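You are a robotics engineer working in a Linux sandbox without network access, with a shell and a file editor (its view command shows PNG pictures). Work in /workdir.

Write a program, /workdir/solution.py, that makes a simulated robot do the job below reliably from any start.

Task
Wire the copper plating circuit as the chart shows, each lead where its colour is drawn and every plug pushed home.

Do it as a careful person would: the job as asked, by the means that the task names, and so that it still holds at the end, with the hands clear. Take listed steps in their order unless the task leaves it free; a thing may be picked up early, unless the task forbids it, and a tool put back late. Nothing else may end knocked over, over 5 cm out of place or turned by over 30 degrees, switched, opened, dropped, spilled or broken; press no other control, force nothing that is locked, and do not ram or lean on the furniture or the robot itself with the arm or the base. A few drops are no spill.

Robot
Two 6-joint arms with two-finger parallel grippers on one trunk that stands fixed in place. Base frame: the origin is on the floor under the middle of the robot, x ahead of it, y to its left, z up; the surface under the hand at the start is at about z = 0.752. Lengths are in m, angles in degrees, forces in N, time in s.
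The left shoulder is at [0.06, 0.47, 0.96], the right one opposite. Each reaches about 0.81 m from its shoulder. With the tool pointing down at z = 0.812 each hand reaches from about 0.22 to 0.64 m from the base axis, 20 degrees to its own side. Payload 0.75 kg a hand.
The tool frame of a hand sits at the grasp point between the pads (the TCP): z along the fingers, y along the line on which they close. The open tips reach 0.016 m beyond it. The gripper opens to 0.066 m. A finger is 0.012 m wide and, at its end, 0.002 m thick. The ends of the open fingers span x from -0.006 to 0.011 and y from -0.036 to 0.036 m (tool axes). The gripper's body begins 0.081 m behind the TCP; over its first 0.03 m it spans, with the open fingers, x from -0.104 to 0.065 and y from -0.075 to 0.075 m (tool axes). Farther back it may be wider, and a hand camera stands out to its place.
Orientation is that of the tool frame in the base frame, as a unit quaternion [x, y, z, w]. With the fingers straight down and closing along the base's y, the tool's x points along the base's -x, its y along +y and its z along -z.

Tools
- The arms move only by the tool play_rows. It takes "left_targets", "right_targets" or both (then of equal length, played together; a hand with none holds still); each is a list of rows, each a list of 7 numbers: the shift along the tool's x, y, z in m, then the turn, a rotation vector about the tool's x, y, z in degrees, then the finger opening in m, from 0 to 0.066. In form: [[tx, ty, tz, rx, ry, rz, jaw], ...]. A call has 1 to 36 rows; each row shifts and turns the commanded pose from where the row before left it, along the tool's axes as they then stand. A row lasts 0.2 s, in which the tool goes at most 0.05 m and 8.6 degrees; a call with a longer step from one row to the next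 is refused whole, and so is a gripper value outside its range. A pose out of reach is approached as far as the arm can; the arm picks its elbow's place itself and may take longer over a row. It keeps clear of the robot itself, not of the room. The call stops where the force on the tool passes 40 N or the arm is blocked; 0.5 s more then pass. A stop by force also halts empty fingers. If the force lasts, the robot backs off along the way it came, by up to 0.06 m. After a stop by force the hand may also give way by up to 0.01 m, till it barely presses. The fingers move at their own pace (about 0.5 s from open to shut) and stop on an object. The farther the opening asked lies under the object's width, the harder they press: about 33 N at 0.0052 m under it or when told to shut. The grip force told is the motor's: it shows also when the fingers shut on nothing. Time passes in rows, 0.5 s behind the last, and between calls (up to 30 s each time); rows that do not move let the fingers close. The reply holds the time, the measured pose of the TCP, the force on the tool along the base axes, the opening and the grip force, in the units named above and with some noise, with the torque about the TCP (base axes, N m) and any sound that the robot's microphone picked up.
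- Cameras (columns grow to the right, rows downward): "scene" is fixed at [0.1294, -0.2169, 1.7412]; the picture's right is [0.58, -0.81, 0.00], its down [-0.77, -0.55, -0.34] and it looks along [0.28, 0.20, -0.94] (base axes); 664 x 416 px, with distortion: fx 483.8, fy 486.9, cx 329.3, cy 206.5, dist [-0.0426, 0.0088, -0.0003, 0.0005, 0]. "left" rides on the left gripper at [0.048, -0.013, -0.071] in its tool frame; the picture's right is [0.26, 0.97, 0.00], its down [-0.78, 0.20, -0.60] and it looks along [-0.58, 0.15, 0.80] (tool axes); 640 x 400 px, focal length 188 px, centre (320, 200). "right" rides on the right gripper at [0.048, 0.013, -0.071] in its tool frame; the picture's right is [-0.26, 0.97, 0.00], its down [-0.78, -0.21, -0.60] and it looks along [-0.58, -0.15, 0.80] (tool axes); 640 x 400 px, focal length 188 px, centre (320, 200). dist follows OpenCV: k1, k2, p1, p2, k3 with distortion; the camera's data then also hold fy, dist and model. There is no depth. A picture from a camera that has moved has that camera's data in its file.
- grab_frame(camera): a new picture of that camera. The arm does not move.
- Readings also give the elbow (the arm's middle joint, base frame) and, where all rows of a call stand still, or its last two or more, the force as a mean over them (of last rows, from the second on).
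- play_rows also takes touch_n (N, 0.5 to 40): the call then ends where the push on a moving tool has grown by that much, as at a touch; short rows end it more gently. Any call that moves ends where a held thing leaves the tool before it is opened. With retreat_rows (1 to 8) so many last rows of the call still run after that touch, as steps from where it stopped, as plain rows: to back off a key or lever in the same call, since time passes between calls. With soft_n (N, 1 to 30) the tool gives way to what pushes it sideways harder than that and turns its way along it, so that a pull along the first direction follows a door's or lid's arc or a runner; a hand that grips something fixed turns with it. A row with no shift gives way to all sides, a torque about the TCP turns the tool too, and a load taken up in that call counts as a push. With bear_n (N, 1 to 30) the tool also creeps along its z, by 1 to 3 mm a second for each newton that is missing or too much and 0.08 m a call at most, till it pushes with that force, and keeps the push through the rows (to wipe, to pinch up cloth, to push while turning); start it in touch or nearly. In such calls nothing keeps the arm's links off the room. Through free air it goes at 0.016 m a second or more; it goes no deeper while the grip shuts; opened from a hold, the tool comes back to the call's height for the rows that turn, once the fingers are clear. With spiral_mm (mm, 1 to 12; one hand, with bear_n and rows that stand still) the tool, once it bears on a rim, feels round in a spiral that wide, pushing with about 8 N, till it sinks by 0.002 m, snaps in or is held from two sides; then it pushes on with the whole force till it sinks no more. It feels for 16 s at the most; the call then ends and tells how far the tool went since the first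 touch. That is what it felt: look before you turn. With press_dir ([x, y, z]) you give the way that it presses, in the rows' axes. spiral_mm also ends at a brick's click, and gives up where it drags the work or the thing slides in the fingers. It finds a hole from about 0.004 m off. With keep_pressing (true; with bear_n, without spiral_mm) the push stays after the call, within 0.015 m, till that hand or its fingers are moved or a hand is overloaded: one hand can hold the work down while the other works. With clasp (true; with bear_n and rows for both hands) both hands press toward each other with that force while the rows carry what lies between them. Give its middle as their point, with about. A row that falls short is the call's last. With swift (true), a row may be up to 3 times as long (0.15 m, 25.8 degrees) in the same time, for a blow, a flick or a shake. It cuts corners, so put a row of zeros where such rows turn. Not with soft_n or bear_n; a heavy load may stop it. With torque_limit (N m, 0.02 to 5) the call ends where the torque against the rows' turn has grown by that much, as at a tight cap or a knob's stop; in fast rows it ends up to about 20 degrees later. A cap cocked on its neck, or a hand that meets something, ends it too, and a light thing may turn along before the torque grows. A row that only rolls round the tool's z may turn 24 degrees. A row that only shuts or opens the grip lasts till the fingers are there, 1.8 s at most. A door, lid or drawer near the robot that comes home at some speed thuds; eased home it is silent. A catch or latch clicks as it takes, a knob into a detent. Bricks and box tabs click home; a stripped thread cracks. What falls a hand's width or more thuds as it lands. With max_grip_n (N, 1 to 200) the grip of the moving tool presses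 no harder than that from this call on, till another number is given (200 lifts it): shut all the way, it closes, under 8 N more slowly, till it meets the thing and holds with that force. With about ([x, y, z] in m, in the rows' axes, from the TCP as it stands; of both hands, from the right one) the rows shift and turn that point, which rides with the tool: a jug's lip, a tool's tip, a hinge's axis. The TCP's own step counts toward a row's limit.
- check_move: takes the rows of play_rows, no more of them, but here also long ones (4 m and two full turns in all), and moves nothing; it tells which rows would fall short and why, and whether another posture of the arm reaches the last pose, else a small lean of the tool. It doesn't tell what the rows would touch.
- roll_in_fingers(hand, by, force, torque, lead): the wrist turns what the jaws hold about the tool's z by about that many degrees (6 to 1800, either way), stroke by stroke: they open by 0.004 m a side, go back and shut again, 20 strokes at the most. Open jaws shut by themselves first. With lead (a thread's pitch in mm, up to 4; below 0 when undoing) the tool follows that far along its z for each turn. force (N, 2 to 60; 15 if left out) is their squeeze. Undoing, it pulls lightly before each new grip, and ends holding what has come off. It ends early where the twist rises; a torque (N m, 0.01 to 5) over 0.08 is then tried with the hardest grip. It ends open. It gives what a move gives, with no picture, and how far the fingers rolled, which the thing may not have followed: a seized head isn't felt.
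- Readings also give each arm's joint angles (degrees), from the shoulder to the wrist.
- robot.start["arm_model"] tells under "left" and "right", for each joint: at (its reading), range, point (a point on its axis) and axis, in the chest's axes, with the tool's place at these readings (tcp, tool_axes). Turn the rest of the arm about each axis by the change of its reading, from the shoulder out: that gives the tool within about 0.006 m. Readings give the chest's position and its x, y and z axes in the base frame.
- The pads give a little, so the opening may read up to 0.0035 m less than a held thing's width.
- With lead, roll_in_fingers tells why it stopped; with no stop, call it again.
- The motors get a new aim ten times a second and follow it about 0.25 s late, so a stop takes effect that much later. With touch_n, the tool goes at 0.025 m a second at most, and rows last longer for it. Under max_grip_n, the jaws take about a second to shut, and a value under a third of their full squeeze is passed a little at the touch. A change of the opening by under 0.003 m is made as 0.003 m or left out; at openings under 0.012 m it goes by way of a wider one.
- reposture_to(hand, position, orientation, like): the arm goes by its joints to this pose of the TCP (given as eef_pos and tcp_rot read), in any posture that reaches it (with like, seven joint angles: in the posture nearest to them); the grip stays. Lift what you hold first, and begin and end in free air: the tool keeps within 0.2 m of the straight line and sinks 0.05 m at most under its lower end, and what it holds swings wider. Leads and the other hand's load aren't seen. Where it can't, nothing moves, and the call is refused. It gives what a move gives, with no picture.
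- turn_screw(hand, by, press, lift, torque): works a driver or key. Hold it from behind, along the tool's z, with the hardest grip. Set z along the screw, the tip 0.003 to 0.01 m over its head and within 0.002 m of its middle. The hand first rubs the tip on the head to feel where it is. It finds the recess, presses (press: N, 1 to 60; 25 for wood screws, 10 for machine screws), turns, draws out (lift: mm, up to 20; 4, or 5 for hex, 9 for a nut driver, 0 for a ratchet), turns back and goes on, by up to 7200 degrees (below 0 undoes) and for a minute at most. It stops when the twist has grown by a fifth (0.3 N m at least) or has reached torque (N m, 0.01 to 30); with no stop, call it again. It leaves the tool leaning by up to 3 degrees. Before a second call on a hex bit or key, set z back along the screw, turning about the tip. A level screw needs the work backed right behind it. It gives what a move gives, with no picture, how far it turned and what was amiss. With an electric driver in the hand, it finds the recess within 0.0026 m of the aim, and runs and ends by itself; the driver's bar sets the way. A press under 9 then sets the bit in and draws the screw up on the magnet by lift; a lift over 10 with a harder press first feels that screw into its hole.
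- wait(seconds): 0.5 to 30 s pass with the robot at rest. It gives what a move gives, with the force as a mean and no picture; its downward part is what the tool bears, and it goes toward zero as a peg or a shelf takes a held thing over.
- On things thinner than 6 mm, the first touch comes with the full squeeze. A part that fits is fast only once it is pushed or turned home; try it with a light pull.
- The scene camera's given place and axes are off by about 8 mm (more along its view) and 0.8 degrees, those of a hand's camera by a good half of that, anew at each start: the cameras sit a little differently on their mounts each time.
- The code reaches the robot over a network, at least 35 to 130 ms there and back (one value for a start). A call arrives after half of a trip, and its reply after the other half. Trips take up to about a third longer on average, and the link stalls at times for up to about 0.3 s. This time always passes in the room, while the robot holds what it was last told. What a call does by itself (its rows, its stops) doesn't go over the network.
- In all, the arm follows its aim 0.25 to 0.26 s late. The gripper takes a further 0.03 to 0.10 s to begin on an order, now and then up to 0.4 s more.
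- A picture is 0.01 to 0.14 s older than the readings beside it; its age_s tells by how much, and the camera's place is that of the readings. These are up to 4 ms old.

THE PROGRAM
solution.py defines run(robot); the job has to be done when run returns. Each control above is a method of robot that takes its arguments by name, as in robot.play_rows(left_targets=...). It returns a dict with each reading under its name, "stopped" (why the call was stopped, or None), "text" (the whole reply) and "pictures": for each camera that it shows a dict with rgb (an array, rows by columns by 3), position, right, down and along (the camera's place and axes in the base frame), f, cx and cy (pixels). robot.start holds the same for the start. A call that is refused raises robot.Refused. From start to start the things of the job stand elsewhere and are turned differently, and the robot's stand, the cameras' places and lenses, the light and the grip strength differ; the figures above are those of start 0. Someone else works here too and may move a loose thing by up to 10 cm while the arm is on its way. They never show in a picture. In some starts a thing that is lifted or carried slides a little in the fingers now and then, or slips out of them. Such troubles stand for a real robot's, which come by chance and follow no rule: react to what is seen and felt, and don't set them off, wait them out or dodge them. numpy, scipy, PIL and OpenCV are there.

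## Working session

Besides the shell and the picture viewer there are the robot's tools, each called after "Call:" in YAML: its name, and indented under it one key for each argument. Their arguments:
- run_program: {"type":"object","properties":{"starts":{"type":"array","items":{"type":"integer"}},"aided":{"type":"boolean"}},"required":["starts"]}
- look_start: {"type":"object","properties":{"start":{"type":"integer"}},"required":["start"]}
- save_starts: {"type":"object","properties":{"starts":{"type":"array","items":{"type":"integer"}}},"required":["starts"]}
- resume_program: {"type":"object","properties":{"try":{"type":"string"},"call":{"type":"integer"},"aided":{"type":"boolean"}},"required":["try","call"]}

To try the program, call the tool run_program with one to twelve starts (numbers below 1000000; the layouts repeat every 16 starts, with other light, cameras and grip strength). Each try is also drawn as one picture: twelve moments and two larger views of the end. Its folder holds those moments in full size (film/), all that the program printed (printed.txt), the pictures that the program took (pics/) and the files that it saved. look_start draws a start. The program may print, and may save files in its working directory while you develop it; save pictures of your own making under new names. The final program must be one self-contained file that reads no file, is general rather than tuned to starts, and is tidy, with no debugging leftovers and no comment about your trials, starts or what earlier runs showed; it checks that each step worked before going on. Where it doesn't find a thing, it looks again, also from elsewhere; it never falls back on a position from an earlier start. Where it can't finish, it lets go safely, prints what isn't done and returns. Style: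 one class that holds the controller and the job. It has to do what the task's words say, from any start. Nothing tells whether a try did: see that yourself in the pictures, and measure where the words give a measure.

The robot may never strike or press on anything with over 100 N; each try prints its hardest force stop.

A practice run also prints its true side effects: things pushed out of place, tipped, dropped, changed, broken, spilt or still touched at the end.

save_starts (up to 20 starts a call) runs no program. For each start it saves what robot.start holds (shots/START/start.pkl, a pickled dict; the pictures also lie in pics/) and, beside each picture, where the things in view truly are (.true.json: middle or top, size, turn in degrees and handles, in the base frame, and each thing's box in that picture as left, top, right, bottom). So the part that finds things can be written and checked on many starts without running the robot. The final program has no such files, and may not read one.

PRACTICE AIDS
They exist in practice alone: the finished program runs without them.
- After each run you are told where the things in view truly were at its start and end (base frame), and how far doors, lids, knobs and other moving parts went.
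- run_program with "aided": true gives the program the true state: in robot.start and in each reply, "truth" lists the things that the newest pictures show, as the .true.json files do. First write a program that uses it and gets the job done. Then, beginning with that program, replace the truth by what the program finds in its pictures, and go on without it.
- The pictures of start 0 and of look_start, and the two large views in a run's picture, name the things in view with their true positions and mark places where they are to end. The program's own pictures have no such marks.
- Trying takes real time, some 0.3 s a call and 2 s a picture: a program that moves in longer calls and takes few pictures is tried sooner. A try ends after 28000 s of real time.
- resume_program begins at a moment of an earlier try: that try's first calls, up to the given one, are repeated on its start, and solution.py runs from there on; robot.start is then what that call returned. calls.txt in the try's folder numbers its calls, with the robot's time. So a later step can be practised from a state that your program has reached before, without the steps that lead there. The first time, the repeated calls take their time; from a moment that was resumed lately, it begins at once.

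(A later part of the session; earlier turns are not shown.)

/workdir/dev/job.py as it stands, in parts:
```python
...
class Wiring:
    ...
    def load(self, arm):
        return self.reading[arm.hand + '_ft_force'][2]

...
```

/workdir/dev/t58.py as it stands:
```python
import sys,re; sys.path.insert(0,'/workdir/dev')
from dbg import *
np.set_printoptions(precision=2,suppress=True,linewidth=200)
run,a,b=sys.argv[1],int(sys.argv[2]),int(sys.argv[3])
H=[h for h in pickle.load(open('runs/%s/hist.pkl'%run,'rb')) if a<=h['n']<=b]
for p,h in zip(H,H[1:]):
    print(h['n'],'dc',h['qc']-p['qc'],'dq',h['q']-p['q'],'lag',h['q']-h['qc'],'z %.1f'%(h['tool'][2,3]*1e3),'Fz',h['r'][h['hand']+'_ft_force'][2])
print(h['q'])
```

```bash
cd /workdir; cat dev/mont.py | head -30; awk '/CHECKPOINT black 348/,/CHECKPOINT black 401/' runs/039_start191/log.txt | grep -v "^#[0-9]* right [0-9]* t.*w 0.066\|^#[0-9]* left" | cut -c1-180 | sed 's/ lag \[[^]]*\]//' | head -80
```

```text
import sys,pickle; sys.path.insert(0,'/workdir/dev')
from dbg import *
V=pickle.load(open(sys.argv[1]+'/views.pkl','rb'));idx=eval(sys.argv[2]);crop=eval(sys.argv[3]) if len(sys.argv)>3 else (0,0,640,400,1,3)
x0,y0,x1,y1,k,n=crop
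ims=[]
for i in idx:
    im=cv2.resize(V[i]['pic']['rgb'][y0:y1,x0:x1],None,fx=k,fy=k,interpolation=cv2.INTER_CUBIC);cv2.putText(im,str(i),(5,22),0,.7,(255,0,255),2);ims.append(im)
while len(ims)%n: ims.append(ims[0]*0)
cv2.imwrite('/workdir/view/a.png',np.vstack([np.hstack(ims[i:i+n]) for i in range(0,len(ims),n)])[:,:,::-1])
CHECKPOINT black 348
#350 look 81 right True q 0.49 n 218 s 0.1 [-0.2 -0.3  0.3] [-0.  0. -0.]
       truth  ; tool pitch 20.6 
  * seen black [-110.  -258.8    6.4] yaw 40.9 pitch 0.0 q 0.81 sh 1.00 like 1.00 0 0.00
  * lean (57, 0)
#351 right 8 t 477.5 at [ -90.9 -240.8   85.3] F [1.5, 0.7, 2.8] w 0.034 0.0   
#352 look 82 right False None
       truth bla [ -99.5 -250.     8. ] yaw 40 tilt 84 ; tool pitch 32.8 
  * hover black [-109.1 -258.4    6.2] yaw 39.5 pitch 0.0 q 0.79 sh 1.00 like 0.99 black [-109.1 -258.4    6.3] yaw 39.5 pitch -0.1 q 0.79 sh 1.00 like 0.99
  * lean (57, 0)
#353 right 4 t 479.6 at [ -91.  -240.8   39.1] F [1.3, 0.2, 2.3] w 0.034 0.2   
#354 look 83 right False None
       truth bla [-100.5 -250.     8. ] yaw 40 tilt 83 ; tool pitch 32.9 
  * hover black [-109.1 -258.3    6.4] yaw 39.5 pitch -0.3 q 0.77 sh 1.00 like 1.00 black [-109.1 -258.2    6.5] yaw 39.5 pitch -0.2 q 0.77 sh 1.00 like 1.00
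#355 right 3 t 481.6 at [ -90.3 -242.2   28.2] F [1.0, 0.5, 0.8] w 0.023 0.0   
#356 right 2 t 482.7 at [ -90.  -243.3   22.8] F [-5.2, -4.8, 8.6] w 0.023 0.0   
#357 right 2 t 483.7 at [ -89.  -243.9   22.4] F [-23.0, -20.1, 24.6] w 0.023 0.0   
#358 look 84 right False None
       truth bla [-103.5 -249.     8. ] yaw 36 tilt 85 ; tool pitch 32.7 
  * hover black [-110.9 -255.9    6.3] yaw 34.4 pitch -0.0 q 0.19 sh 0.84 like 0.48 black [-112.3 -257.2    6.5] yaw 40.0 pitch -0.2 q 0.71 sh 0.76 like 0.88
  * aside [1.8]
#359 right 4 t 486.4 at [ -89.3 -244.2   23.2] F [-0.9, -2.2, 2.7] w 0.0119 26.0 {'max_grip_n': 200}  
  * expected black [12.1  0.  26.7] ang 57.0 lean 0.0 q 0.00
#360 right 4 t 487.8 at [ -90.2 -243.4   98.6] F [-0.5, -0.5, -4.6] w 0.0119 26.0   
#361 look 85 right True q 0.34 n 85 s 0.5 [ 0.1 -0.7 -0.2] [ 0.1  0.1 -0.1]
       truth bla [-100.5 -251.    83. ] yaw 38 tilt 84 ; tool pitch 32.6 held centre [-101.1 -252.1   82.7]
  * held black [12.8 -0.8 27.7] ang 55.1 lean -2.4 q 0.67  0.67 0.71 
#362 right 9 t 491.2 at [ -96.4 -255.    76.4] F [4.2, 2.0, -3.3] w 0.0119 26.5   
#363 right 6 t 493.0 at [ -94.3 -254.5   32.7] F [-1.4, -0.6, 2.2] w 0.0119 25.6   
#364 right 4 t 494.6 at [ -94.4 -254.    32.5] F [-1.0, -0.9, 0.3] w 0.0209 0.0 {'max_grip_n': 200}  
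#365 right 2 t 495.7 at [ -96.1 -254.6   25.8] F [-4.5, -2.0, 2.5] w 0.0209 0.0   
#366 look 86 right False None
       truth bla [-108.5 -249.     7. ] yaw 23 tilt 90 ; tool pitch 37.4 
  * hover black [-118.5 -250.3    6.6] yaw -8.3 pitch 0.0 q 0.10 sh 1.00 like 0.43 black [-119.3 -253.3    6.2] yaw 22.8 pitch 0.3 q 0.82 sh 0.56 like 0.69
  * aside [0.1]
#367 right 4 t 497.7 at [ -95.6 -253.5   26.1] F [-2.8, -1.2, 2.8] w 0.0 20.9 {'max_grip_n': 200}  
black lead: the fingers did not get the plug
#368 right 2 t 498.7 at [ -97.2 -254.6   33.7] F [2.4, 1.9, -2.8] w 0.0 20.4   
#369 right 4 t 500.3 at [ -96.6 -254.3   34.4] F [0.8, 1.4, -2.5] w 0.0281 0.1 {'max_grip_n': 200}  
#370 right 4 t 501.7 at [ -73.3 -259.3   85.8] F [-0.3, 0.8, -3.8] w 0.0281 0.0   
#371 right 3 t 502.9 at [ -75.4 -260.7  138.2] F [0.5, 0.2, -4.4] w 0.0281 0.1   
CHECKPOINT black 371
#373 look 87 right True q 0.52 n 233 s 0.2 [ 0.1 -0.1  0.4] [-0.1  0.   0. ]
       truth  ; tool pitch 19.5 
  * seen black [-120.8 -261.3    6.1] yaw 25.6 pitch -0.5 q 0.80 sh 1.00 like 1.00 0 0.00
  * lean (53, 0)
#374 right 7 t 507.7 at [ -97.2 -252.8   98.4] F [0.7, 0.8, 2.2] w 0.034 0.1   
#375 look 88 right False None
       truth  ; tool pitch 36.0 
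  * hover black [-120.3 -260.9    5.6] yaw 25.4 pitch -0.5 q 0.79 sh 1.00 like 0.99 black [-120.3 -260.9    6.1] yaw 25.5 pitch 0.4 q 0.80 sh 1.00 like 0.99
  * lean (53, 0)
#376 right 4 t 509.7 at [ -97.  -248.3   49.1] F [-3.9, -2.7, 2.5] w 0.034 0.0   
#377 look 89 right False None
       truth bla [-109.5 -255.     7. ] yaw 25 tilt 89 ; tool pitch 37.1 
  * hover black [-119.9 -261.2    5.8] yaw 25.2 pitch 0.4 q 0.79 sh 1.00 like 0.96 black [-119.9 -261.2    6. ] yaw 25.3 pitch 0.2 q 0.80 sh 1.00 like 0.96
#378 right 5 t 512.0 at [ -95.9 -248.9   38.9] F [-2.3, -1.9, 1.9] w 0.023 0.1   
#379 right 3 t 513.2 at [ -95.5 -250.2   30. ] F [-5.1, -2.5, 2.3] w 0.023 0.1   
#380 right 3 t 514.4 at [ -94.6 -249.4   24.2] F [-0.4, -1.3, 2.4] w 0.023 0.1   
#381 look 90 right False None
       truth bla [-109.5 -255.     7. ] yaw 25 tilt 89 ; tool pitch 36.6 
  * hover black [-120.2 -261.     6.1] yaw 25.3 pitch 0.2 q 0.78 sh 1.00 like 0.99 black [-120.2 -261.     6.4] yaw 25.3 pitch 0.3 q 0.78 sh 1.00 like 0.99
  * aside [0.]
#382 right 4 t 516.6 at [ -94.5 -249.2   25.6] F [-2.4, -1.8, 7.7] w 0.0 20.6 {'max_grip_n': 200}  
black lead: the fingers did not get the plug
#383 right 2 t 517.6 at [ -97.1 -249.8   32.9] F [2.7, 1.1, -3.6] w 0.0 20.3   
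#384 right 4 t 519.3 at [ -96.6 -249.1   34. ] F [0.3, 0.1, -3.1] w 0.0281 0.1 {'max_grip_n': 200}  
#385 right 4 t 520.7 at [ -75.6 -240.6   86.6] F [-0.4, -0.3, -3.9] w 0.0281 0.1   
#386 right 3 t 521.9 at [ -72.7 -240.2  140.1] F [-0.5, 0.2, -3.9] w 0.0281 0.1   
CHECKPOINT black 386
#388 look 91 right True q 0.52 n 225 s 0.2 [ 0.  -0.3  0.5] [-0. -0.  0.]
       truth  ; tool pitch 20.4 
  * seen black [-120.4 -261.4    6.1] yaw 25.9 pitch -0.4 q 0.81 sh 1.00 like 1.00 1 0.00
  * lean (53, 0)
#389 right 7 t 526.7 at [ -97.6 -249.9   94.9] F [-0.1, -0.2, 0.4] w 0.034 0.1   
#390 look 92 right False None
       truth bla [-109.5 -255.     7. ] yaw 25 tilt 89 ; tool pitch 36.1 
  * hover black [-119.9 -261.     5.5] yaw 26.1 pitch -0.4 q 0.79 sh 1.00 like 0.99 black [-119.9 -261.     6. ] yaw 26.1 pitch 0.4 q 0.79 sh 1.00 like 0.99
  * lean (53, 0)
#391 right 4 t 528.6 at [ -96.9 -249.9   48.7] F [-4.1, -2.6, 1.6] w 0.034 0.1   
#392 look 93 right False None
```

```bash
cd /workdir; python3 dev/t58.py 039_start191 349 383 | cut -c1-170; python3 - <<'EOF'
import pickle,numpy as np,sys
sys.path.insert(0,'/workdir/dev')
from dbg import *
H=[h for h in pickle.load(open('runs/039_start191/hist.pkl','rb'))]
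for h in H:
    if h['n'] in(357,374,380): print(h['n'],h['q'],h['r']['right_eef_pos'],h['r']['right_elbow'],h['command'][:3,3]*1000,[l for l in h['r']['text'].split('\n') if not l.startswith(('left_','right_','chest','clock'))])
EOF
python3 dev/mont.py runs/039_start191 "[81,84,85,86,87,90]"
```

```text
351 dc [ 14.14   9.29   7.98 -10.87  -3.24 -23.89] dq [ 14.22   8.9    7.81 -10.86  -2.9  -23.42] lag [ 0.04 -0.66 -0.54  0.51  0.16  0.14] z 85.3 Fz 2.8
353 dc [-0.84  5.88  0.32  1.01 -6.1   1.37] dq [-0.61  6.04  0.26  0.79 -6.1   0.92] lag [ 0.27 -0.51 -0.61  0.29  0.15 -0.31] z 39.1 Fz 2.3
355 dc [-0.14  1.36  0.11 -0.4  -1.59  0.21] dq [-0.27  1.39  0.07 -0.07 -1.59  0.19] lag [ 0.14 -0.48 -0.65  0.62  0.16 -0.33] z 28.2 Fz 0.8
356 dc [ 0.25  1.12 -0.36 -0.33 -1.    0.07] dq [-0.03  0.74 -0.01 -0.28 -0.65 -0.01] lag [-0.15 -0.86 -0.3   0.67  0.51 -0.42] z 22.8 Fz 8.6
357 dc [ 0.14  1.01 -0.64 -0.02 -1.    0.12] dq [ 0.08  0.04 -0.02 -0.45 -0.17 -0.  ] lag [-0.21 -1.82  0.32  0.24  1.34 -0.55] z 22.4 Fz 24.6
359 dc [0. 0. 0. 0. 0. 0.] dq [-0.07 -0.04 -0.04  0.1   0.28 -0.28] lag [-0.28 -1.87  0.28  0.34  1.62 -0.83] z 23.2 Fz 2.7
360 dc [  0.1  -11.56  -0.3    0.46   9.76  -1.45] dq [  0.23 -10.04  -0.22   0.34   9.76  -0.64] lag [-0.15 -0.34  0.36  0.22  1.62 -0.02] z 98.6 Fz -4.6
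362 dc [-14.84   0.19   8.35  21.69  -8.3   27.18] dq [-14.7   -0.02   7.29  21.64  -7.61  26.98] lag [-0.02 -0.55 -0.7   0.17  2.31 -0.22] z 76.4 Fz -3.3
363 dc [ 0.12  7.46 -0.46  0.64 -6.63 -2.84] dq [-0.1   5.68  0.44  0.68 -7.01 -2.86] lag [-0.24 -2.33  0.21  0.22  1.93 -0.25] z 32.7 Fz 2.2
364 dc [0. 0. 0. 0. 0. 0.] dq [ 0.09 -0.05  0.08  0.01 -0.18  0.04] lag [-0.15 -2.38  0.29  0.23  1.74 -0.21] z 32.5 Fz 0.3
365 dc [ 0.34  2.89 -2.55 -0.82  2.78 -1.74] dq [ 0.1   2.55 -1.95 -0.45  2.24 -1.53] lag [-0.38 -2.71  0.89  0.59  1.2  -0.01] z 25.8 Fz 2.5
367 dc [0. 0. 0. 0. 0. 0.] dq [ 0.23  0.1  -0.31 -0.14  0.25 -0.09] lag [-0.15 -2.61  0.57  0.45  1.45 -0.1 ] z 26.1 Fz 2.8
368 dc [-0.15 -3.16  0.57  0.45  1.4  -0.1 ] dq [-0.18 -0.74 -0.08 -0.02  1.75 -0.01] lag [-0.18 -0.19 -0.08 -0.02  1.8  -0.01] z 33.7 Fz -2.8
369 dc [0. 0. 0. 0. 0. 0.] dq [-0.1  -0.13  0.03  0.2  -0.05 -0.33] lag [-0.28 -0.32 -0.05  0.18  1.75 -0.34] z 34.4 Fz -2.5
370 dc [-1.86 -4.99 -5.18 -1.41  9.35  1.48] dq [-1.78 -4.68 -4.95 -1.31  9.08  1.47] lag [-0.19 -0.01  0.18  0.28  1.49 -0.34] z 85.8 Fz -3.8
371 dc [ 0.06 -6.53 -1.39 -0.1   7.17  1.82] dq [-0.12 -6.73 -0.73  0.03  6.62  1.64] lag [-0.38 -0.22  0.84  0.41  0.93 -0.52] z 138.2 Fz -4.4
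372 dc [  3.21  -2.93  -7.7  -10.92  -3.37  -2.22] dq [  3.14  -4.6   -8.83 -10.75  -1.92  -1.8 ] lag [-0.45 -1.89 -0.29  0.58  2.38 -0.1 ] z 183.8 Fz 0.2
374 dc [  9.45  10.14   9.37  -4.1   -0.55 -15.62] dq [  9.18   9.28   9.45  -4.34  -0.86 -15.85] lag [-0.72 -2.75 -0.21  0.34  2.07 -0.32] z 98.4 Fz 2.2
376 dc [-0.04  7.02 -1.49  0.78 -5.    0.21] dq [ 0.3   7.3  -0.86  0.47 -5.35  0.01] lag [-0.38 -2.47  0.42  0.03  1.72 -0.53] z 49.1 Fz 2.5
378 dc [-0.71  1.43 -0.04 -0.18 -1.56  0.17] dq [-0.22  1.39 -0.15  0.   -1.35  0.16] lag [ 0.11 -2.51  0.31  0.21  1.93 -0.53] z 38.9 Fz 1.9
379 dc [-0.1   1.13 -0.11 -0.12 -0.97 -0.2 ] dq [-0.26  1.27 -0.13  0.01 -1.   -0.  ] lag [-0.05 -2.37  0.28  0.34  1.89 -0.33] z 30.0 Fz 2.3
380 dc [ 0.22  0.86 -0.13 -0.12 -0.71 -0.28] dq [ 0.04  0.63 -0.01 -0.02 -1.11 -0.12] lag [-0.23 -2.6   0.4   0.44  1.5  -0.17] z 24.2 Fz 2.4
382 dc [0. 0. 0. 0. 0. 0.] dq [ 0.08 -0.05 -0.18 -0.07  0.39  0.  ] lag [-0.15 -2.65  0.22  0.37  1.89 -0.17] z 25.6 Fz 7.7
383 dc [-0.15 -3.2   0.22  0.37  1.84 -0.17] dq [ 0.   -0.76  0.12  0.24  1.54 -0.09] lag [ 0.   -0.21  0.12  0.24  1.59 -0.09] z 32.9 Fz -3.6
[ 30.2   38.04 100.72   5.49  77.71   6.02]
357 [ 34.4  37.7 101.8  -1.1  72.3  -0.7] [0.3269, -0.2921, 0.7631] [0.2508, -0.3399, 1.1611] [ 326.5 -291.9  750.9] ["right joints allow a turn about the tool's z of: [170.0, -170.0]"]
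374 [ 30.3  28.3 101.9   4.9  84.6   6.1] [0.3194, -0.2991, 0.8389] [0.228, -0.3722, 1.1961] [ 316.4 -297.8  819.4] ["right joints allow a turn about the tool's z of: [170.0, -180.0]"]
380 [ 30.1  38.8 100.8   5.3  75.8   6.1] [0.3224, -0.297, 0.7654] [0.2631, -0.352, 1.1563] [ 320.5 -298.5  748.6] ["right joints allow a turn about the tool's z of: [170.0, -180.0]"]
```

View /workdir/view/a.png

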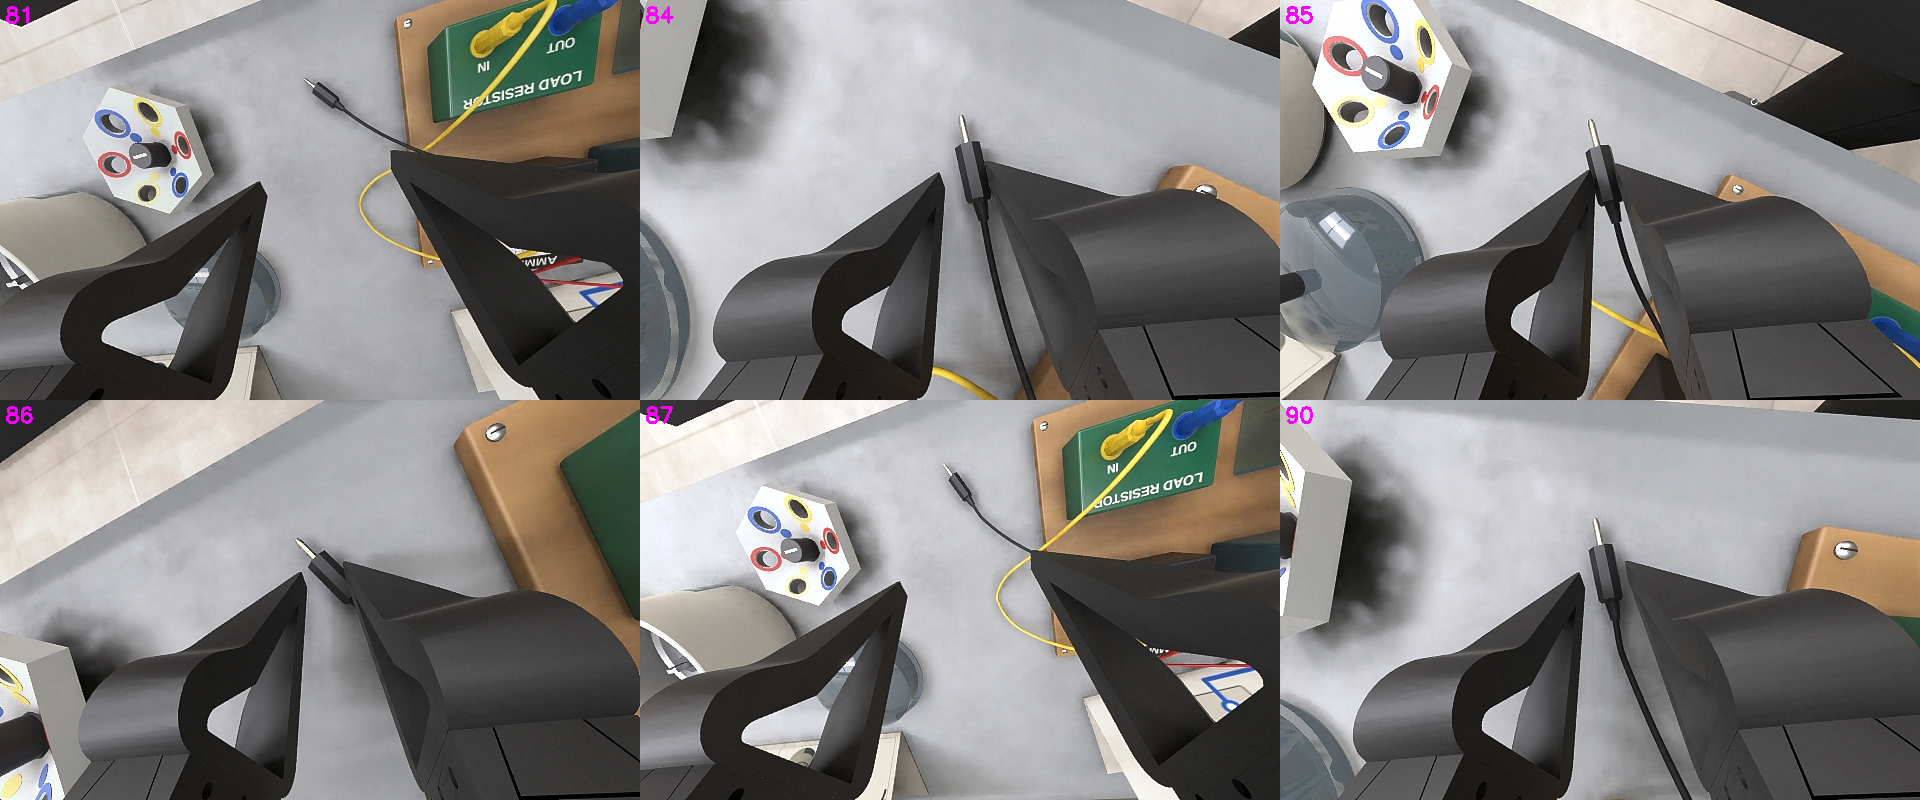

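```bash
cd /workdir; ls; ls dev dev/src; wc -l dev/src/*; ls runs | tail -20
```

```text
dev
pics
runs
shots
solution.py
start0
view
dev:
__pycache__
ba.py
build.sh
c_old.py
c_old2.py
dbg.py
e_old.py
ed.py
ev.py
fba.py
final.py
final.sh
fing.py
head5.py
head_full.py
head_t26.py
head_t59.py
head_t60.py
head_t62.py
job.py
kin.py
layouts.pkl
mont.py
mot.py
pm.py
rough.py
sm.sh
src
src_019
src_028
src_033
t1.pkl
t1.py
t10.py
t11.py
t12.py
t13.py
t14.py
t15.py
t16.py
t17.py
t18.py
t19.py
t2.pkl
t2.py
t20.py
t21.py
t22.py
t23.py
t24.py
t25.py
t26.py
t27.py
t28.py
t29.py
t3.py
t30.pkl
t30.py
t31.py
t32.py
t33.py
t34.py
t35.py
t36.py
t37.py
t38.py
t39.py
t4.py
t40.pkl
t40.py
t41.py
t42.py
t43.py
t44.py
t45.py
t46.py
t47.py
t48.pkl
t48.py
t49.py
t5.py
t50.py
t51.npy
t51.py
t52.py
t53.py
t54.py
t55.py
t56.py
t57.py
t58.py
t6.py
t61.py
t7.py
t8.py
t9.py
vis.py
zoom.py

dev/src:
a_geometry.py
b_vision.py
c_plugs.py
d_plan.py
e_job.py
  132 dev/src/a_geometry.py
  236 dev/src/b_vision.py
  249 dev/src/c_plugs.py
   87 dev/src/d_plan.py
  722 dev/src/e_job.py
 1426 total
033_start168
033_start169
033_start170
033_start171
034_start179
034_start180
034_start182
034_start183
035_start183
036_start183
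037_start183
038_start150
039_start188
039_start189
039_start190
039_start191
039_start192
039_start193
039_start194
039_start197
```

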